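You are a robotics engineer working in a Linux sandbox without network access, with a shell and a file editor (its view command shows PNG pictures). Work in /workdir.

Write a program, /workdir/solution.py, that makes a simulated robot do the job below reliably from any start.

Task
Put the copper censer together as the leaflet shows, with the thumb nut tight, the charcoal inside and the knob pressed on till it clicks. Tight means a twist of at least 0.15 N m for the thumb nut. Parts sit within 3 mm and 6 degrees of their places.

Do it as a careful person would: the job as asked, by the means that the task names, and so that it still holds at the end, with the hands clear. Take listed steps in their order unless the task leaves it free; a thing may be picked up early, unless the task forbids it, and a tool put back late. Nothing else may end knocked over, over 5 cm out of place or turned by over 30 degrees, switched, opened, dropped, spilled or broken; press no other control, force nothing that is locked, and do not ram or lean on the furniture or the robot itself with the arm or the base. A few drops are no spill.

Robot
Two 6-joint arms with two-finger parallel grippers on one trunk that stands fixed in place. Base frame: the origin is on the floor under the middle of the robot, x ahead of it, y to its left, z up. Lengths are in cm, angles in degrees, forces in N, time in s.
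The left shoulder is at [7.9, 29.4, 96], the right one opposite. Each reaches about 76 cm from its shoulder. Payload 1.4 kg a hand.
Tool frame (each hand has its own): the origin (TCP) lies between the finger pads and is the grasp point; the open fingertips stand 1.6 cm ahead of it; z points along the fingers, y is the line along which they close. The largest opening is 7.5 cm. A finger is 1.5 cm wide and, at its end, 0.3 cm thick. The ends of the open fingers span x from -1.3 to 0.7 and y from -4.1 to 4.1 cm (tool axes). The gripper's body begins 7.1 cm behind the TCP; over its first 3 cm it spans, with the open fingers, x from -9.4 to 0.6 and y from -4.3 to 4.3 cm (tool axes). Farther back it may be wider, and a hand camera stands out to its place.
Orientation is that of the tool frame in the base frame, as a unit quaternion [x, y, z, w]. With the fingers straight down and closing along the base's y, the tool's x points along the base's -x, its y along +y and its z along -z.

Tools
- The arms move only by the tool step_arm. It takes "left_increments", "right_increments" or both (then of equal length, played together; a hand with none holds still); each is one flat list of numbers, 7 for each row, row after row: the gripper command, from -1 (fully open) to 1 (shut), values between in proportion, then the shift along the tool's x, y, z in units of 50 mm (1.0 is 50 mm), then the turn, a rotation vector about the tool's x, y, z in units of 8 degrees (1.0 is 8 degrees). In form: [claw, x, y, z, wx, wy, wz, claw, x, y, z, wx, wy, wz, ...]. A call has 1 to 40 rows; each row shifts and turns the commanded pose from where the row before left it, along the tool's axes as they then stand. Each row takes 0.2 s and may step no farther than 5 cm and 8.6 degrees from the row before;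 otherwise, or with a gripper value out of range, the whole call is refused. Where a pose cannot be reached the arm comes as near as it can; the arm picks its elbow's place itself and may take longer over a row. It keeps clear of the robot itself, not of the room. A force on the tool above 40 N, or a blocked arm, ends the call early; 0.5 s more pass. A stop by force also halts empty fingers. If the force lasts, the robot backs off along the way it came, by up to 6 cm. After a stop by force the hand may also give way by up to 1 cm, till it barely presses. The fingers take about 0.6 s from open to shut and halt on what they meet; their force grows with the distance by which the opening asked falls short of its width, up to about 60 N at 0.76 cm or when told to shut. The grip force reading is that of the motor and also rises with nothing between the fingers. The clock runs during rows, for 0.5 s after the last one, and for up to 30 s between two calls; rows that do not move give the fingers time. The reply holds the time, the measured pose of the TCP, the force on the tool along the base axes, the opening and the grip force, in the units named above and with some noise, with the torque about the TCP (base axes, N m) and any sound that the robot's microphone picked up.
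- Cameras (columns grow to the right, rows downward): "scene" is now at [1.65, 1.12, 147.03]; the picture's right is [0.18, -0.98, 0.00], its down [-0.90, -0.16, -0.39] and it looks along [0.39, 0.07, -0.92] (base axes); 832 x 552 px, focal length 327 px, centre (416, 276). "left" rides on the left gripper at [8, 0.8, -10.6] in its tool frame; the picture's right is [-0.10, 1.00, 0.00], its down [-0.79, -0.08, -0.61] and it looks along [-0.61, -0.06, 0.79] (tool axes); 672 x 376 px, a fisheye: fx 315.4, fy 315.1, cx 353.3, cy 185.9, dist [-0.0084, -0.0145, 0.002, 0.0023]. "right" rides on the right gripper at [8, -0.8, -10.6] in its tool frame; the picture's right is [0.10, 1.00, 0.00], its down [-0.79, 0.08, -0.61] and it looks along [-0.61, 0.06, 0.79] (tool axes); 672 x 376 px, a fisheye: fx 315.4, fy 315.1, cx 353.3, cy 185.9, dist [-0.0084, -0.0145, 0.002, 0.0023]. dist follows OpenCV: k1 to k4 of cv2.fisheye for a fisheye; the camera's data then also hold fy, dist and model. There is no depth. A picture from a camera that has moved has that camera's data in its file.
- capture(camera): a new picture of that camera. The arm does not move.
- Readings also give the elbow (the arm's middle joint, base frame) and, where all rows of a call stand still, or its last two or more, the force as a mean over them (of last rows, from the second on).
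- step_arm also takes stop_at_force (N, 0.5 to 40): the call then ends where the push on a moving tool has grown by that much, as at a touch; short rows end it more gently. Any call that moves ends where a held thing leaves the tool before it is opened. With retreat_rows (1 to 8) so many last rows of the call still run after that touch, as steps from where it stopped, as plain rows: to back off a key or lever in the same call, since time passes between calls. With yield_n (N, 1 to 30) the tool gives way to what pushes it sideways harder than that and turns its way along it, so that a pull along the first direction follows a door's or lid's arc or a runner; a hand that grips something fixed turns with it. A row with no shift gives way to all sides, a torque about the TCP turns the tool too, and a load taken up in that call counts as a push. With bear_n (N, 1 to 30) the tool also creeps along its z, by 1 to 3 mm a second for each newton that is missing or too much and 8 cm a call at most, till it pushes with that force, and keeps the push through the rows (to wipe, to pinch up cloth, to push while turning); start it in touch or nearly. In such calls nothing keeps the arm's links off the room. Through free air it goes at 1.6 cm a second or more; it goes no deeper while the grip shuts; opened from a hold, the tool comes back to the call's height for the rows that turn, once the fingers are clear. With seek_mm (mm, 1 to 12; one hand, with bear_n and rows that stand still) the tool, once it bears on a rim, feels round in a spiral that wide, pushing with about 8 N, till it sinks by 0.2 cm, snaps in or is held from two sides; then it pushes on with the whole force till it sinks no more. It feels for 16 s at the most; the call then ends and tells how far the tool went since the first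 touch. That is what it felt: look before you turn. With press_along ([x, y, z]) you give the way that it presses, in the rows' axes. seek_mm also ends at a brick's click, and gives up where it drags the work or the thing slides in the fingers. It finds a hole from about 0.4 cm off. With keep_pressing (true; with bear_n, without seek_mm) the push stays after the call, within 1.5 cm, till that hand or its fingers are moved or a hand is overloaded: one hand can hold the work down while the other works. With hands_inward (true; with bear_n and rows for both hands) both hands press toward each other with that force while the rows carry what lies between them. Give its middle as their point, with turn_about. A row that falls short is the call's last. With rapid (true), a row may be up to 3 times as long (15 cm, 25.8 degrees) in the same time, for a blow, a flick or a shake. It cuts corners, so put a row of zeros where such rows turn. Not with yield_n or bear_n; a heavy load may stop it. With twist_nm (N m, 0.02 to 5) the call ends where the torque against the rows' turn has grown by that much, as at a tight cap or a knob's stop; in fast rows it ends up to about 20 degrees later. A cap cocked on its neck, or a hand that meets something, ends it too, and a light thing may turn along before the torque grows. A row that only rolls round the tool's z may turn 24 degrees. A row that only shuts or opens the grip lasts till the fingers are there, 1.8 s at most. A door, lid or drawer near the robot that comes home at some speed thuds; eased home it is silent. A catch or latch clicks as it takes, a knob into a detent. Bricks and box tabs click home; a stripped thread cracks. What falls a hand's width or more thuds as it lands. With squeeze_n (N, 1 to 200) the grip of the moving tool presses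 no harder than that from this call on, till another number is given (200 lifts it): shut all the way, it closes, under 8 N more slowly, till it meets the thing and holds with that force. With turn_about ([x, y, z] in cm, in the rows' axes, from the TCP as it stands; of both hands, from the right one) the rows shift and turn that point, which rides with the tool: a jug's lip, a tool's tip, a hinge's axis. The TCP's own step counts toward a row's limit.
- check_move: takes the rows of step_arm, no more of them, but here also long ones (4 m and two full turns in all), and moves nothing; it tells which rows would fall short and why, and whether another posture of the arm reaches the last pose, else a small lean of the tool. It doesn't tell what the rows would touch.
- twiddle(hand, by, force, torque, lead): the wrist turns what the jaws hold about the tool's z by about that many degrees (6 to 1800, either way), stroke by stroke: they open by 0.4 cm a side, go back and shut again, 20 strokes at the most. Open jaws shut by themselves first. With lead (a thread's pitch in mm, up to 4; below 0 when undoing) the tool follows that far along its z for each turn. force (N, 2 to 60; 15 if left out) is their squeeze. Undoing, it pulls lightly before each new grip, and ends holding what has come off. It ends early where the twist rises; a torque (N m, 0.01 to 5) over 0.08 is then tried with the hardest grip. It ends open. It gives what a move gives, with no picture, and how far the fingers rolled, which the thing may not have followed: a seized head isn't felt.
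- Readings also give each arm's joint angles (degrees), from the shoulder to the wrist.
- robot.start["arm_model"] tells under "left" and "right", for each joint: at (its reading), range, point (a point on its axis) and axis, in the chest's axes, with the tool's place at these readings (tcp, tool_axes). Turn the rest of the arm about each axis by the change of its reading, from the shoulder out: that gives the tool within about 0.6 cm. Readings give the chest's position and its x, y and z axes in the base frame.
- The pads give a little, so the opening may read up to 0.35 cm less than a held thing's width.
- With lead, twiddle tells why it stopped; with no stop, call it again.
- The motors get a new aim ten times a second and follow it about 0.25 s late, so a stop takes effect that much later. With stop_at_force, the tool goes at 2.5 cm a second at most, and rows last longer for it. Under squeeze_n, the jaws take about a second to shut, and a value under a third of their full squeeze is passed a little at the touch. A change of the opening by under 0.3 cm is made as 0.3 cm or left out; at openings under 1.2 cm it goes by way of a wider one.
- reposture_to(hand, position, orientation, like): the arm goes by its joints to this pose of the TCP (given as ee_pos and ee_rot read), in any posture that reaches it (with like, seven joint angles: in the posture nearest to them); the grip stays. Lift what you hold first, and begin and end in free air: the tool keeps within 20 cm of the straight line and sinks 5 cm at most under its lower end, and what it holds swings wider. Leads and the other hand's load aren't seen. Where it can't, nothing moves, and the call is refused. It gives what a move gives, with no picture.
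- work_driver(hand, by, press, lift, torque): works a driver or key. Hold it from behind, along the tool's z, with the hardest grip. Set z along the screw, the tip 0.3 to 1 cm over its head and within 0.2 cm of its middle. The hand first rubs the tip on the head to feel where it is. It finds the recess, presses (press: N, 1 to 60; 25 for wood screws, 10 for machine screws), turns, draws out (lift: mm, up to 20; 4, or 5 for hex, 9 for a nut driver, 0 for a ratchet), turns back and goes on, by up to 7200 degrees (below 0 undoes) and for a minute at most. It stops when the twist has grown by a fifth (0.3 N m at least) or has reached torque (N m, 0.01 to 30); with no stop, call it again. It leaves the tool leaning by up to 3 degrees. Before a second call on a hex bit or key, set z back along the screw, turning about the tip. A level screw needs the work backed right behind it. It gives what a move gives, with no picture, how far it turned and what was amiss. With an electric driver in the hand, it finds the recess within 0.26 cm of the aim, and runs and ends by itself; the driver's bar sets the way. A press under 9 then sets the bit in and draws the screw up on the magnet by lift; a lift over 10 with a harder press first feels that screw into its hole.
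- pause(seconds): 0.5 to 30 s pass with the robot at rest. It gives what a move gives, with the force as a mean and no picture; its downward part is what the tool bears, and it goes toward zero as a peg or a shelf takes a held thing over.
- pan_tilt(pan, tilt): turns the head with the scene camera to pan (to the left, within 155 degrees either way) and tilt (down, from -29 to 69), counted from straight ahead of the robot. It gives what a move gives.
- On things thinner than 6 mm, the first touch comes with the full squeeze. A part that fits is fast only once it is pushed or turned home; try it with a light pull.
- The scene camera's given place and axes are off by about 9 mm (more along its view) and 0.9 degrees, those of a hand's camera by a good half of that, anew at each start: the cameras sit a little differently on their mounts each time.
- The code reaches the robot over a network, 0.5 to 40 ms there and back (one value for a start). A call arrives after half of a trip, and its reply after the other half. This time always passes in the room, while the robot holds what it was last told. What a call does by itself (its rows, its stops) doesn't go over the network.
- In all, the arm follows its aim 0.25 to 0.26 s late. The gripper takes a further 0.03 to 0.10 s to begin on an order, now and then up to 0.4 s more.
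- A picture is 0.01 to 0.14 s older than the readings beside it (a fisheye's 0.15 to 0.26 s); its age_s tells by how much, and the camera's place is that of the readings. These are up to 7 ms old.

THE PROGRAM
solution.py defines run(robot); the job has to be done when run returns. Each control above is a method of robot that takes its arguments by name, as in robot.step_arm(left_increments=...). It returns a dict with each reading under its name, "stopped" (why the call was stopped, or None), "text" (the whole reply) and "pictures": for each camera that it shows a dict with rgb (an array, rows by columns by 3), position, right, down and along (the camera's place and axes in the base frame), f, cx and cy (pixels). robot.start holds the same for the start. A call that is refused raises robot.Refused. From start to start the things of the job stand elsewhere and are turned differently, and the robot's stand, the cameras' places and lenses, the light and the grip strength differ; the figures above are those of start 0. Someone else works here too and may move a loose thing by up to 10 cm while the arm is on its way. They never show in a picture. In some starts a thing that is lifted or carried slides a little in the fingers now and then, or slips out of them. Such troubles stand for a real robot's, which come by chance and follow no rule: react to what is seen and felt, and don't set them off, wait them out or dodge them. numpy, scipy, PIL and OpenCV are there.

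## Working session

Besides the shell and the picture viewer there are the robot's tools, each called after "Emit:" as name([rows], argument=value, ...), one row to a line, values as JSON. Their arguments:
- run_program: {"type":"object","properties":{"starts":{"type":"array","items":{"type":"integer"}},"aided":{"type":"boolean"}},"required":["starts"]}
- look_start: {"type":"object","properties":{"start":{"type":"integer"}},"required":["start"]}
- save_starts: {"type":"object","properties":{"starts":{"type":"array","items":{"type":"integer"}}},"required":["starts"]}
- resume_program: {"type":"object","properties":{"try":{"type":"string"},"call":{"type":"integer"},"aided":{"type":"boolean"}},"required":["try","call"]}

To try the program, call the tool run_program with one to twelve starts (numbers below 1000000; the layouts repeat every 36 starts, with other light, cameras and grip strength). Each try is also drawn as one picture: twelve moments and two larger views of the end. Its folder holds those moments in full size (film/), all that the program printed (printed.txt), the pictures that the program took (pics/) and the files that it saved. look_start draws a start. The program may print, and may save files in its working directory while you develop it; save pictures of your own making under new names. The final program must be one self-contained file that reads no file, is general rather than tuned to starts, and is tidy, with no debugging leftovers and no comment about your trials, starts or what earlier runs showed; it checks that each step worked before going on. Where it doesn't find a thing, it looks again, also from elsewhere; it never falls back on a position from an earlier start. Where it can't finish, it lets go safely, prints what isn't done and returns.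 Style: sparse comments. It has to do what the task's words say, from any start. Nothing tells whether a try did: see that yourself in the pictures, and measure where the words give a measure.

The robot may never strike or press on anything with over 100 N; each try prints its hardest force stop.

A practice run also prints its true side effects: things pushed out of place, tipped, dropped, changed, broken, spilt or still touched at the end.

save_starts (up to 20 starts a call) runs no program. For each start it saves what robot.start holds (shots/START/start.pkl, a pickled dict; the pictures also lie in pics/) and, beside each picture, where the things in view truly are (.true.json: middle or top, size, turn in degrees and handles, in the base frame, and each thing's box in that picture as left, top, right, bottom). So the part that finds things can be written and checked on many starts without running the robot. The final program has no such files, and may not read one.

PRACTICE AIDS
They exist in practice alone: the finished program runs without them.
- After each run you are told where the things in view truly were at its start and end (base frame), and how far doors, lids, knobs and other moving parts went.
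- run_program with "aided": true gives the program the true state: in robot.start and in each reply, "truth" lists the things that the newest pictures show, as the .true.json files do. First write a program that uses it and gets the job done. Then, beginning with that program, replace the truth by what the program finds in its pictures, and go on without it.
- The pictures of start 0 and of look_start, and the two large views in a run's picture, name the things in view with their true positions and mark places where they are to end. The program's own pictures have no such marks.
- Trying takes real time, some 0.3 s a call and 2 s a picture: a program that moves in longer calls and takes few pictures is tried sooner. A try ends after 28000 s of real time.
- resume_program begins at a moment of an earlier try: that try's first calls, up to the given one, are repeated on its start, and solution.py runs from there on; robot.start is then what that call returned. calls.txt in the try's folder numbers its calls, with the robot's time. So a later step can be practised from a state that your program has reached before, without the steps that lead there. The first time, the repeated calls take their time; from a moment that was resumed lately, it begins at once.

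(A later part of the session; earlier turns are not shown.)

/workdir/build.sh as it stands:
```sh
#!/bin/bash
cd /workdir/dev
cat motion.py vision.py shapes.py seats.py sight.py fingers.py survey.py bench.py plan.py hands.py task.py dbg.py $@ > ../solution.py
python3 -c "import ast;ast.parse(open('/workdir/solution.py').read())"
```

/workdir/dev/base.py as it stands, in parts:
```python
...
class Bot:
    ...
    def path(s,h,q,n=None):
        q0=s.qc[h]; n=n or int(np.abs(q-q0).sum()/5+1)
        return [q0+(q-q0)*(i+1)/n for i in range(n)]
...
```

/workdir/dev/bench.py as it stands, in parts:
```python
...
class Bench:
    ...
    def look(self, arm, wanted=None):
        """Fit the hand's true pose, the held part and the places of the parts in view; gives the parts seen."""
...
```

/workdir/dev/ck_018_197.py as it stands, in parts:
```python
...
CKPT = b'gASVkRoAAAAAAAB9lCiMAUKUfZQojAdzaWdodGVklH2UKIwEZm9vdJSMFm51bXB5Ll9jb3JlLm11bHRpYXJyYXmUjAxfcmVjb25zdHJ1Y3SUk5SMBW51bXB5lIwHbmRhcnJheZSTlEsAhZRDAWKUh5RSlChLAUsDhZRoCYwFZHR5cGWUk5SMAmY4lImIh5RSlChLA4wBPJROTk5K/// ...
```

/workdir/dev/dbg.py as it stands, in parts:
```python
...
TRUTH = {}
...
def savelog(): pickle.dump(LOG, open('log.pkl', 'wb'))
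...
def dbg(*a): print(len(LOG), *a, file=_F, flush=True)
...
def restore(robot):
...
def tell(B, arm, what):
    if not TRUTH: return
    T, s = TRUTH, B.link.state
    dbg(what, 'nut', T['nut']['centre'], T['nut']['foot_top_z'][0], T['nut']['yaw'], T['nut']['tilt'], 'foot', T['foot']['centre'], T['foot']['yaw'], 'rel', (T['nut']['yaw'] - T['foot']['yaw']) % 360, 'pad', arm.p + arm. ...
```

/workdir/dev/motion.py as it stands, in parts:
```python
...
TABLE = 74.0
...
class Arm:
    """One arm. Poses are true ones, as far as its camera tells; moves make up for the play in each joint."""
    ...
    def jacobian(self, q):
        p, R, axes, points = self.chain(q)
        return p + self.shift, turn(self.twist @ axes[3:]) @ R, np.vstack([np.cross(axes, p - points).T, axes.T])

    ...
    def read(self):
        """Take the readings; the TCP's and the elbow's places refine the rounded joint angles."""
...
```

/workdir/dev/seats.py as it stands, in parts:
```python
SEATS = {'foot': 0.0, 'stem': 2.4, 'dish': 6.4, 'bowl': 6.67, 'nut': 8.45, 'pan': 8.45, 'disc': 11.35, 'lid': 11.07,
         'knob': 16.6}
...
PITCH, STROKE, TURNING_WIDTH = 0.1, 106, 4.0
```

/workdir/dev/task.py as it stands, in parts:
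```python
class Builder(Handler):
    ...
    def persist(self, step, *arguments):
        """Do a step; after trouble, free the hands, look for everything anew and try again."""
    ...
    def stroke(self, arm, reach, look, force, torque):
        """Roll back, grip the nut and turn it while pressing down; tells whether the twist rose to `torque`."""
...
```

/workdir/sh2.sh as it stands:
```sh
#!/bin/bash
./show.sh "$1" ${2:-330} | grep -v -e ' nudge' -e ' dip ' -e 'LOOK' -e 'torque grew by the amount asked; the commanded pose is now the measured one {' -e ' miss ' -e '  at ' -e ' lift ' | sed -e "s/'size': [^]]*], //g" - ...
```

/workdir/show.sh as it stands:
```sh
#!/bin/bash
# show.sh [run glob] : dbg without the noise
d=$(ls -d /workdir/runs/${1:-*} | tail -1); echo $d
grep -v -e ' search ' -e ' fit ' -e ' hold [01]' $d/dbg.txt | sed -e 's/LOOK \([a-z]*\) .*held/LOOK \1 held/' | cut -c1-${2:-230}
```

View /workdir/pics/m1.png

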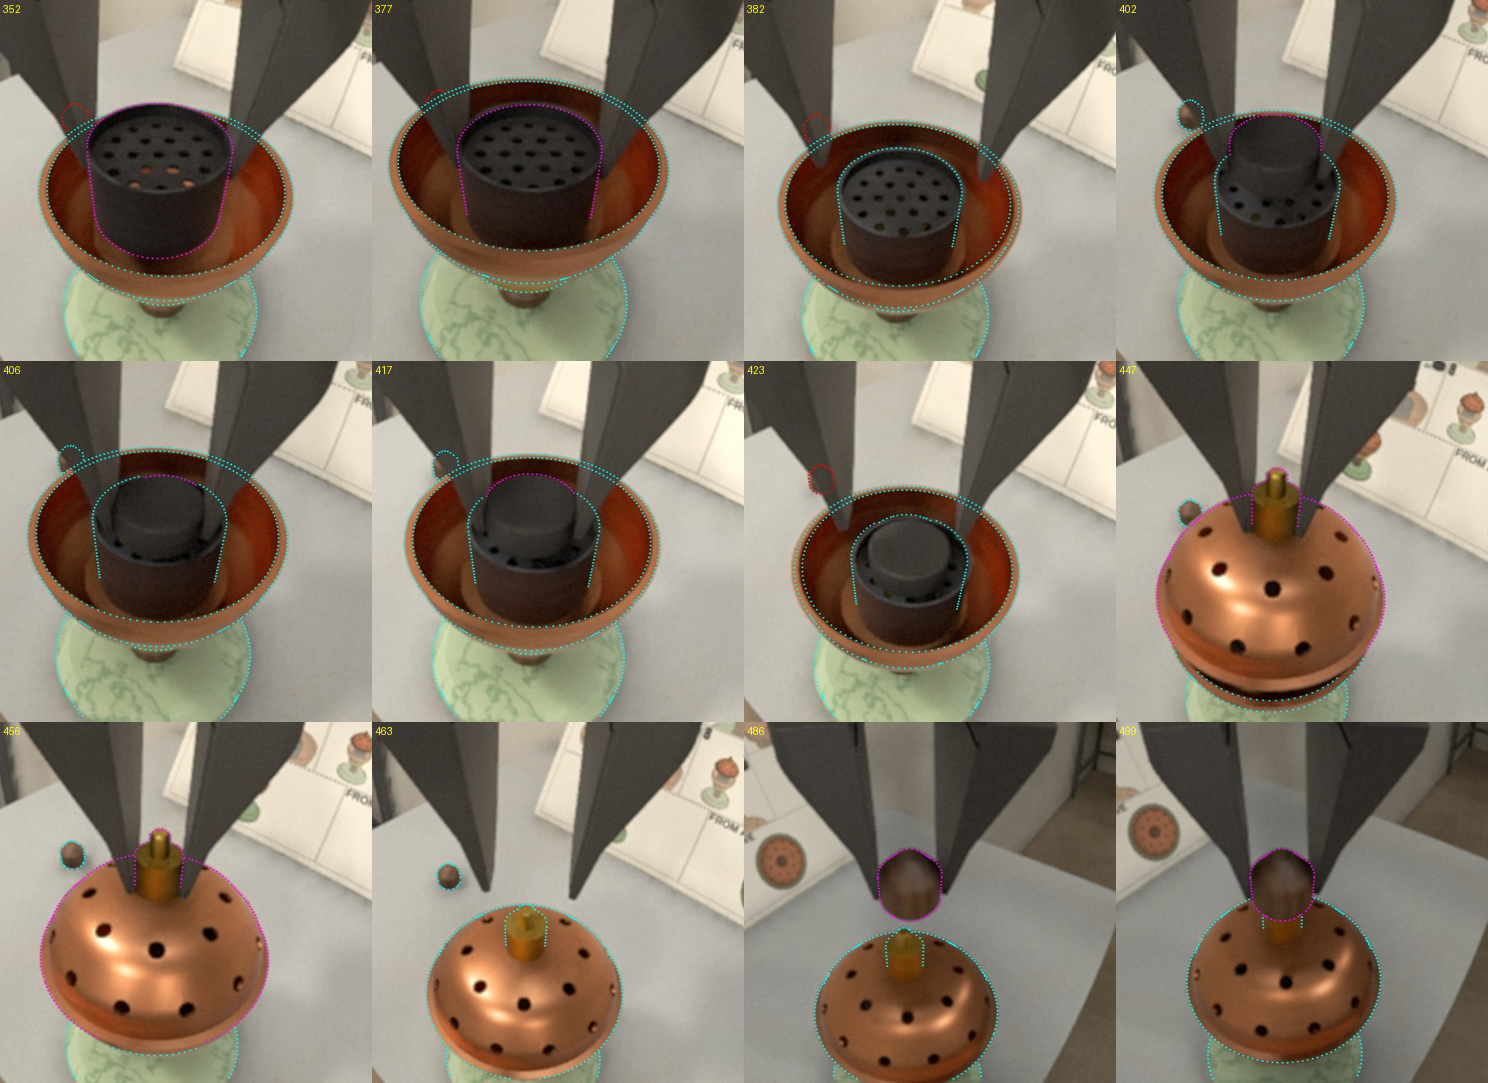

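```bash
cd /workdir
python3 - <<'EOF'
open('/workdir/dev/x4.py','w').write('''
def run(robot):
    try:
        B = restore(robot)
        for n, p in B.parts.items():
            if p.fitted: p.at[2] = TABLE + SEATS[n]
        arm = B.persist(B.start_nut)
        def st(*a):
            r = B.stroke(arm, *a)
            if a[1]: B.look(arm); tell(B, arm, f'AFTER {a} {r}')
            return r
        for k in range(18):
            if st(STROKE, k % 4 == 0 or k > 8, 0, 0.15) and TRUTH['nut']['foot_top_z'][0] < 82.55: break
        st(25, True, 0, 0.35)
        st(25, True, 8, 0.25)
        st(25, True, 15, 0.25)
        st(25, True, 15, 0.35)
        st(25, True, 15, 0.35)
        st(25, True, 20, 0.5)
        st(25, True, 22, 1.5)
    except Trouble as e: print('TROUBLE', e); dbg('TROUBLE', e)
    finally: savelog()
''')
EOF
./build.sh ck.py x4.py
```

```text
(no output)
```

Emit:
resume_program(try="018_start32", call=197, aided=true)

```text
start 32: the program ran to its end; ended at 698 s after 153 calls; force stops 0; side effects: none; picture: runs/028_start32/film.png
truly, at the start (base frame, cm): onyx censer foot middle [49.3, -2.3, 78.7], turned -26.0 degrees; turned stem middle [37.2, 25.1, 76.0], turned -97.0 degrees; brass ash dish middle [40.1, 10.9, 74.6], turned -162.0 degrees; copper bowl middle [57.2, 16.6, 76.5], turned -3.0 degrees; iron fire pan middle [41.2, -20.0, 75.6], turned 174.0 degrees; charcoal disc middle [51.2, -19.5, 74.6], turned -118.0 degrees; pierced lid middle [55.8, -30.7, 77.2], turned -43.0 degrees; thumb nut middle [34.1, -22.6, 74.7], turned -8.0 degrees; wooden knob middle [48.6, 15.1, 75.2], turned -136.0 degrees
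truly, at the end (base frame, cm): onyx censer foot middle [39.9, -4.0, 78.7], turned -72.0 degrees; turned stem middle [40.0, -4.0, 78.4], turned 175.0 degrees; brass ash dish middle [40.0, -4.0, 81.0], turned 133.0 degrees; copper bowl middle [39.9, -4.0, 83.2], turned -82.0 degrees; iron fire pan middle [41.2, -20.0, 75.6], turned 174.0 degrees; charcoal disc middle [51.2, -19.5, 74.6], turned -118.0 degrees; pierced lid middle [55.8, -30.7, 77.2], turned -43.0 degrees; thumb nut middle [39.9, -4.0, 83.2], turned -112.0 degrees; wooden knob middle [48.6, 15.1, 75.2], turned -136.0 degrees; leaflet middle [74.2, -4.0, 87.3], turned -90.0 degrees
TROUBLE the fingers missed the thumb nut
```

```bash
cd /workdir; ./sh2.sh '028*' | tail -n +7 | cut -c1-220
```

```text
217    over [ 0.01 -0.13  0.09]
224    peck [0. 0.] -> [-0.01 -0.04] -0.39
227    pull -0.5775056577561486 0.039024591544063014
235    stroke 188 None lag [-0.48 -2.11  1.32 -1.03 -0.68  1.64] [0.08, -0.24, 0.06] 2.52
239 AFTER (106, True, 0, 0.15) False nut [39.7, -4.0, 83.7] 83.0 70.0 0 foot [39.7, -4.0, 78.7] -22.0 rel 92.0 pad [ 0.12 -0.1  10.  ] tilt [-0.69 -1.41] w 4.02
242    stroke 189 None lag [-0.26 -2.11  1.33 -0.3  -1.11  1.46] [-0.09, -0.26, 0.09] 2.55
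247    stroke 189 None lag [-0.27 -2.03  1.16 -0.22 -1.15  0.66] [-0.18, 0.01, 0.09] 2.58
252    stroke 189 None lag [-0.38 -2.08  1.24 -0.09 -1.46  0.83] [-0.21, 0.08, 0.06] 2.52
260    stroke 188 None lag [-0.38 -1.85  0.9  -0.74 -0.95  1.49] [-0.01, -0.28, 0.08] 2.58
264 AFTER (106, True, 0, 0.15) False nut [39.8, -4.0, 83.5] 82.8 -11.0 0 foot [39.8, -4.0, 78.7] -23.0 rel 12.0 pad [0.05 0.01 9.63] tilt [-0.22 -1.26] w 3.96
267    stroke 189 None lag [-0.33 -2.09  1.24 -0.46 -1.05  1.08] [-0.11, -0.16, 0.09] 2.58
274    stroke 190 None lag [-0.29 -1.71  0.82 -0.46 -1.71  0.97] [-0.1, -0.2, 0.06] 2.52
279    stroke 189 None lag [-0.12 -1.92  0.97 -0.26 -1.03  0.77] [-0.17, 0.04, 0.07] 2.55
287    stroke 187 None lag [-0.22 -1.82  0.85 -0.81 -0.55  1.68] [0.1, -0.23, 0.06] 2.58
291 AFTER (106, True, 0, 0.15) False nut [39.9, -4.0, 83.3] 82.6 -91.0 0 foot [39.9, -4.0, 78.7] -26.0 rel 295.0 pad [0.05 0.02 9.51] tilt [-1.06 -0.39] w 3.99
296    stroke 188 None lag [-0.28 -2.3   1.55 -1.42 -0.08  1.75] [0.14, -0.25, 0.08] 2.55
300 AFTER (106, True, 0, 0.15) False nut [39.9, -4.0, 83.2] 82.5 71.0 0 foot [39.9, -4.0, 78.7] -26.0 rel 97.0 pad [ 0.13 -0.06  9.27] tilt [-0.83 -0.99] w 4.05
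305    stroke 59 stopped in row 15 (right hand): the torque grew by the amount asked lag [-0.  0.  0.  0.  0. -0.] [0.06, -0.31, -0.11] 2.58
309 AFTER (106, True, 0, 0.15) True nut [40.0, -4.1, 83.2] 82.5 12.0 0 foot [40.0, -4.1, 78.7] -25.0 rel 37.0 pad [ 0.08 -0.01  9.32] tilt [-0.07  0.29] w 3.99
314    stroke 47 None lag [-0.95 -1.93  1.68 -1.3   0.19  4.07] [0.09, -0.1, 0.21] 2.58
318 AFTER (25, True, 0, 0.35) False nut [40.0, -4.1, 83.2] 82.5 -39.0 0 foot [40.0, -4.1, 78.7] -55.0 rel 16.0 pad [ 0.   -0.04  9.23] tilt [-0.11 -0.03] w 3.99
324    pressed [ 0.05  4.33  0.23 -0.55 -0.95  3.61] [1.7, 1.6, 13.6]
326 pressed nut [40.0, -4.1, 83.2] 82.5 -39.0 0 foot [40.0, -4.1, 78.7] -55.0 rel 16.0 pad [-0.05 -0.11  9.1 ] tilt [ 0.04 -0.12] w 2.55
327    stroke 42 None lag [-0.63 -2.24  2.49 -2.74  0.28  3.62] [0.02, 0.03, 0.27] 2.55
331 AFTER (25, True, 8, 0.25) False nut [39.8, -4.1, 83.2] 82.5 -84.0 0 foot [39.8, -4.1, 78.7] -65.0 rel 341.0 pad [-0.12 -0.04  9.09] tilt [-1.08 -0.82] w 3.96
337    pressed [ 0.1   6.54  1.18 -1.49 -2.35  3.78] [-2.0, -1.2, 17.1]
339 pressed nut [39.8, -4.1, 83.2] 82.5 -84.0 0 foot [39.8, -4.1, 78.7] -65.0 rel 341.0 pad [0.07 0.03 9.2 ] tilt [-0.34  0.11] w 2.58
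340    stroke 38 stopped in row 24 (right hand): the torque grew by the amount asked lag [-0.  0.  0. -0.  0.  0.] [-0.22, -0.12, 0.07] 2.55
344 AFTER (25, True, 15, 0.25) True nut [39.9, -4.0, 83.2] 82.5 -112.0 0 foot [39.9, -4.0, 78.7] -72.0 rel 320.0 pad [ 0.89  0.56 12.65] tilt [3.15 2.38] w 4.05
350 TROUBLE the fingers missed the thumb nut
```

```bash
cd /workdir; cat > dev/tq.py <<'EOF'
import sys,pickle,numpy as np
sys.path.insert(0,'/workdir/dev')
exec(open('/workdir/dev/motion.py').read())
np.set_printoptions(precision=2,suppress=True,linewidth=220)
import base64
exec(open('/workdir/dev/ck_018_197.py').read())
d=pickle.loads(base64.b64decode(CKPT))
run,name,a0,a1=sys.argv[1],sys.argv[2],int(sys.argv[3]),int(sys.argv[4])
A=Arm.__new__(Arm); A.__dict__.update(d['arms'][name=='right'])
L=pickle.load(open(f'/workdir/runs/{run}/log.pkl','rb'))
for e in L[a0-1:a1]:
    r=e['reply']
    if name+'_wrist_force' not in r: continue
    s=e['arms'][name]; J=A.jacobian(s['q'])[2]
    tau=-J.T@np.r_[r[name+'_wrist_force'],100*np.array(r[name+'_ft_torque'])]
    print(e['n'],e['control'][:4],'STOP' if r['stopped'] else '    ','q5 %6.1f'%s['q'][5],'aim-q',s['aim']-s['q'],'tau',tau.round(0),'sag',s['sag'])
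EOF
python3 dev/tq.py 028_start32 right 292 346
```

```text
292 step      q5  -94.1 aim-q [ 0.57 -1.22 -0.53  0.18 -0.62 -0.66] tau [-22.  31. 182. 151.  -0.  24.] sag [ 0.01  0.17 -0.91  0.63  0.06  0.2 ]
293 paus      q5  -94.2 aim-q [ 0.57 -1.19 -0.56  0.18 -0.62 -0.54] tau [-10.  29. 138. 110.  -6.  18.] sag [ 0.01  0.2  -0.99  0.7   0.06  0.21]
295 step      q5  -94.3 aim-q [ 0.55 -1.17 -0.54  0.59 -0.55 -0.45] tau [-19.  97. 196. 130.  -4.  21.] sag [ 0.01  0.2  -0.99  0.7   0.06  0.21]
296 step      q5   93.6 aim-q [-0.28 -2.1   0.56 -0.72 -0.01  1.96] tau [-24.  68. 170. 143.  12. -13.] sag [ 0.01  0.2  -0.99  0.7   0.06  0.21]
297 step      q5   93.7 aim-q [-0.    0.2  -1.08  0.68  0.04  0.09] tau [-30.   8.  -5.   6.  13.  -1.] sag [ 0.01  0.2  -0.99  0.7   0.06  0.21]
298 step      q5   93.7 aim-q [ 0.03  0.18 -1.    0.51  0.05  0.1 ] tau [-26. -51. -99. -65.   3.   7.] sag [ 0.01  0.2  -0.99  0.7   0.06  0.21]
299 paus      q5   93.7 aim-q [ 0.03  0.18 -1.    0.51  0.05  0.1 ] tau [ -16.  -99. -122.  -61.   -3.   12.] sag [ 0.01  0.2  -0.99  0.7   0.06  0.21]
301 step      q5  -94.4 aim-q [ 0.77 -1.81  0.67 -0.6  -0.49 -0.43] tau [ -9.  36. 179. 149.  -7.  20.] sag [ 0.01  0.2  -0.99  0.7   0.06  0.21]
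302 paus      q5  -94.5 aim-q [ 0.77 -1.81  0.68 -0.57 -0.5  -0.36] tau [-33.  88. 221. 161.  -3.  25.] sag [ 0.13 -0.05 -0.48  0.37  0.06  0.32]
304 step      q5  -94.5 aim-q [ 0.71 -1.63  0.43 -0.29 -0.55 -0.35] tau [ 45.  60. 205. 147. -19.  28.] sag [ 0.13 -0.05 -0.48  0.37  0.06  0.32]
305 step STOP q5  -35.6 aim-q [ -9.12 -11.07  16.59  -7.2    1.71 131.56] tau [ -6. 197. 201. 106. -22.  -2.] sag [ 0.13 -0.05 -0.48  0.37  0.06  0.32]
306 step      q5  -38.0 aim-q [ 0.   -0.03 -0.55  0.18  0.07  2.66] tau [-61. 183. 203. 115.  -2.  -4.] sag [ 0.13 -0.05 -0.48  0.37  0.06  0.32]
307 step      q5  -38.8 aim-q [ 0.07 -0.04 -0.54  0.1   0.11  3.52] tau [-15.  43.  64.  40.   5.  -2.] sag [ 0.13 -0.05 -0.48  0.37  0.06  0.32]
308 paus      q5  -38.9 aim-q [ 0.07 -0.04 -0.54  0.1   0.12  3.58] tau [-3. 49. 60. 35. -3. -3.] sag [ 0.13 -0.05 -0.48  0.37  0.06  0.32]
310 step      q5  -30.2 aim-q [-0.34  1.64 -2.04  1.64  0.78  5.39] tau [  -6.  -95. -200. -159.   14.   -9.] sag [ 0.13 -0.05 -0.48  0.37  0.06  0.32]
311 paus      q5  -29.9 aim-q [-0.33  1.61 -1.98  1.63  0.78  5.09] tau [  -2.  -39. -138. -123.    9.   -7.] sag [ 0.12 -0.01 -0.88  0.6   0.03  2.23]
313 step      q5  -29.7 aim-q [-0.31  1.58 -1.96  1.42  1.01  4.91] tau [ -29. -119. -217. -154.   20.  -14.] sag [ 0.12 -0.01 -0.88  0.6   0.03  2.23]
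314 step      q5   17.3 aim-q [-0.83 -1.94  0.8  -0.7   0.22  6.3 ] tau [-13. 117. 179. 130.   1.  15.] sag [ 0.12 -0.01 -0.88  0.6   0.03  2.23]
315 step      q5   17.3 aim-q [-0.1  -0.11 -0.75  0.42  0.07  2.24] tau [ -26. -107. -135.  -82.    5.  -13.] sag [ 0.12 -0.01 -0.88  0.6   0.03  2.23]
316 step      q5   16.1 aim-q [-0.16 -0.06 -0.84  0.62  0.05  3.44] tau [  3. -57. -58. -27.   4.  -6.] sag [ 0.12 -0.01 -0.88  0.6   0.03  2.23]
317 paus      q5   16.1 aim-q [-0.17 -0.06 -0.83  0.63  0.05  3.44] tau [ 21.   8. -14. -23.  -7.   1.] sag [ 0.12 -0.01 -0.88  0.6   0.03  2.23]
319 step      q5  -23.7 aim-q [ 0.39 -1.33 -0.89  0.35  0.11  3.51] tau [-15.  65. 198. 174.   1.  11.] sag [ 0.12 -0.01 -0.88  0.6   0.03  2.23]
320 paus      q5  -23.9 aim-q [ 0.37 -1.17 -1.33  0.72  0.11  3.72] tau [ -7.  97. 221. 178.  -2.  12.] sag [ 0.04  0.12 -1.29  0.89  0.03  3.38]
321 paus      q5  -23.9 aim-q [ 0.37 -1.17 -1.33  0.71  0.11  3.72] tau [ 49.  78. 216. 184. -26.  15.] sag [ 0.04  0.12 -1.29  0.89  0.03  3.38]
323 step      q5  -24.1 aim-q [ 0.32 -1.18 -1.32  0.76 -0.25  3.88] tau [ 17.  42. 135. 119.   3.   6.] sag [ 0.04  0.12 -1.29  0.89  0.03  3.38]
324 step      q5  -24.3 aim-q [ 0.05  4.33  0.23 -0.55 -0.95  3.61] tau [  0. 582. 343.  -4. -22.  -7.] sag [ 0.04  0.12 -1.29  0.89  0.03  3.38]
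325 paus      q5  -24.3 aim-q [ 0.02  4.38  0.15 -0.52 -0.96  3.6 ] tau [-13. 570. 369.  32. -16.  -4.] sag [ 0.04  3.03 -0.49  0.13 -0.46  3.38]
327 step      q5   17.6 aim-q [-0.59  0.78  2.   -2.61 -0.18  7.  ] tau [ 15. 448. 356.  98.  -1.  23.] sag [ 0.04  3.03 -0.49  0.13 -0.46  3.38]
328 step      q5   17.7 aim-q [-0.12  0.17 -1.18  0.65 -0.72  3.27] tau [ -28.  -56. -161. -143.    8.    3.] sag [ 0.04  0.13 -1.26  0.99 -0.74  3.35]
329 step      q5   17.5 aim-q [-0.15  0.21 -1.18  0.67 -0.71  3.46] tau [  28.  -95. -111.  -62.  -15.    1.] sag [ 0.04  0.13 -1.26  0.99 -0.74  3.35]
330 paus      q5   17.5 aim-q [-0.15  0.18 -1.15  0.66 -0.71  3.46] tau [ 34. -30. -59. -45. -15.   5.] sag [ 0.04  0.13 -1.26  0.99 -0.74  3.35]
332 step      q5  -21.9 aim-q [ 0.34 -1.7  -0.45 -0.25 -0.61  3.47] tau [-34. 108. 235. 186.   3.   5.] sag [ 0.04  0.13 -1.26  0.99 -0.74  3.35]
333 paus      q5  -22.1 aim-q [ 0.33 -1.65 -0.48 -0.16 -0.61  3.65] tau [ 26.  85. 199. 163. -24.   8.] sag [-0.01 -0.   -1.2   0.76 -0.74  3.69]
335 step      q5  -22.3 aim-q [ 0.09 -0.06 -1.18  1.69 -0.66  3.95] tau [-5. 25. 88. 83. -3.  3.] sag [-0.01 -0.   -1.2   0.76 -0.74  3.69]
336 step      q5  -22.4 aim-q [ 0.13 -0.07 -1.13  1.47 -0.8   4.03] tau [  9.  17.  43.  36. -16.  -3.] sag [-0.01 -0.   -1.2   0.8  -0.74  3.69]
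337 step      q5  -22.5 aim-q [ 0.1   6.54  1.18 -1.49 -2.35  3.78] tau [  -3.  686.  297. -116.  -26.  -13.] sag [-0.01 -0.   -1.2   0.8  -0.74  3.69]
338 paus      q5  -22.5 aim-q [ 0.06  6.57  1.15 -1.48 -2.35  3.76] tau [ -23.  723.  326. -113.  -27.  -13.] sag [-0.01  5.45  0.29 -0.68 -1.56  3.68]
340 step STOP q5   16.0 aim-q [-0.96  2.99  3.85 -3.22 -1.57  8.76] tau [-13.  78.  36. -14. -21.   6.] sag [-0.01  5.45  0.29 -0.68 -1.56  3.68]
341 step      q5   15.9 aim-q [-0.18  0.18 -1.08  0.43 -1.95  3.74] tau [  15. -497. -281.   15.  -19.   -0.] sag [-0.01 -0.06 -1.2   0.83 -2.04  3.65]
342 step      q5   15.9 aim-q [-0.16  4.46 -0.5  -0.1  -1.93  3.74] tau [ -16. -128. -145.  -75.   -2.    1.] sag [-0.01 -0.06 -1.2   0.83 -2.04  3.65]
343 paus      q5   15.9 aim-q [-0.16  4.45 -0.4  -0.17 -1.94  3.74] tau [ -10. -141. -160.  -85.   -5.    1.] sag [-0.01 -0.06 -1.2   0.83 -2.04  3.65]
345 step      q5  -21.2 aim-q [ 0.19  3.87  0.26 -1.1  -0.58  3.19] tau [ 37.  42. 153. 142. -10.  11.] sag [-0.01 -0.06 -1.2   0.83 -2.04  3.65]
346 paus      q5  -21.4 aim-q [ 0.17  3.93  0.21 -1.09 -0.59  3.37] tau [-15.   9. 115. 122.  11.  -1.] sag [-0.09  2.43 -0.86  0.35 -1.71  3.67]
```

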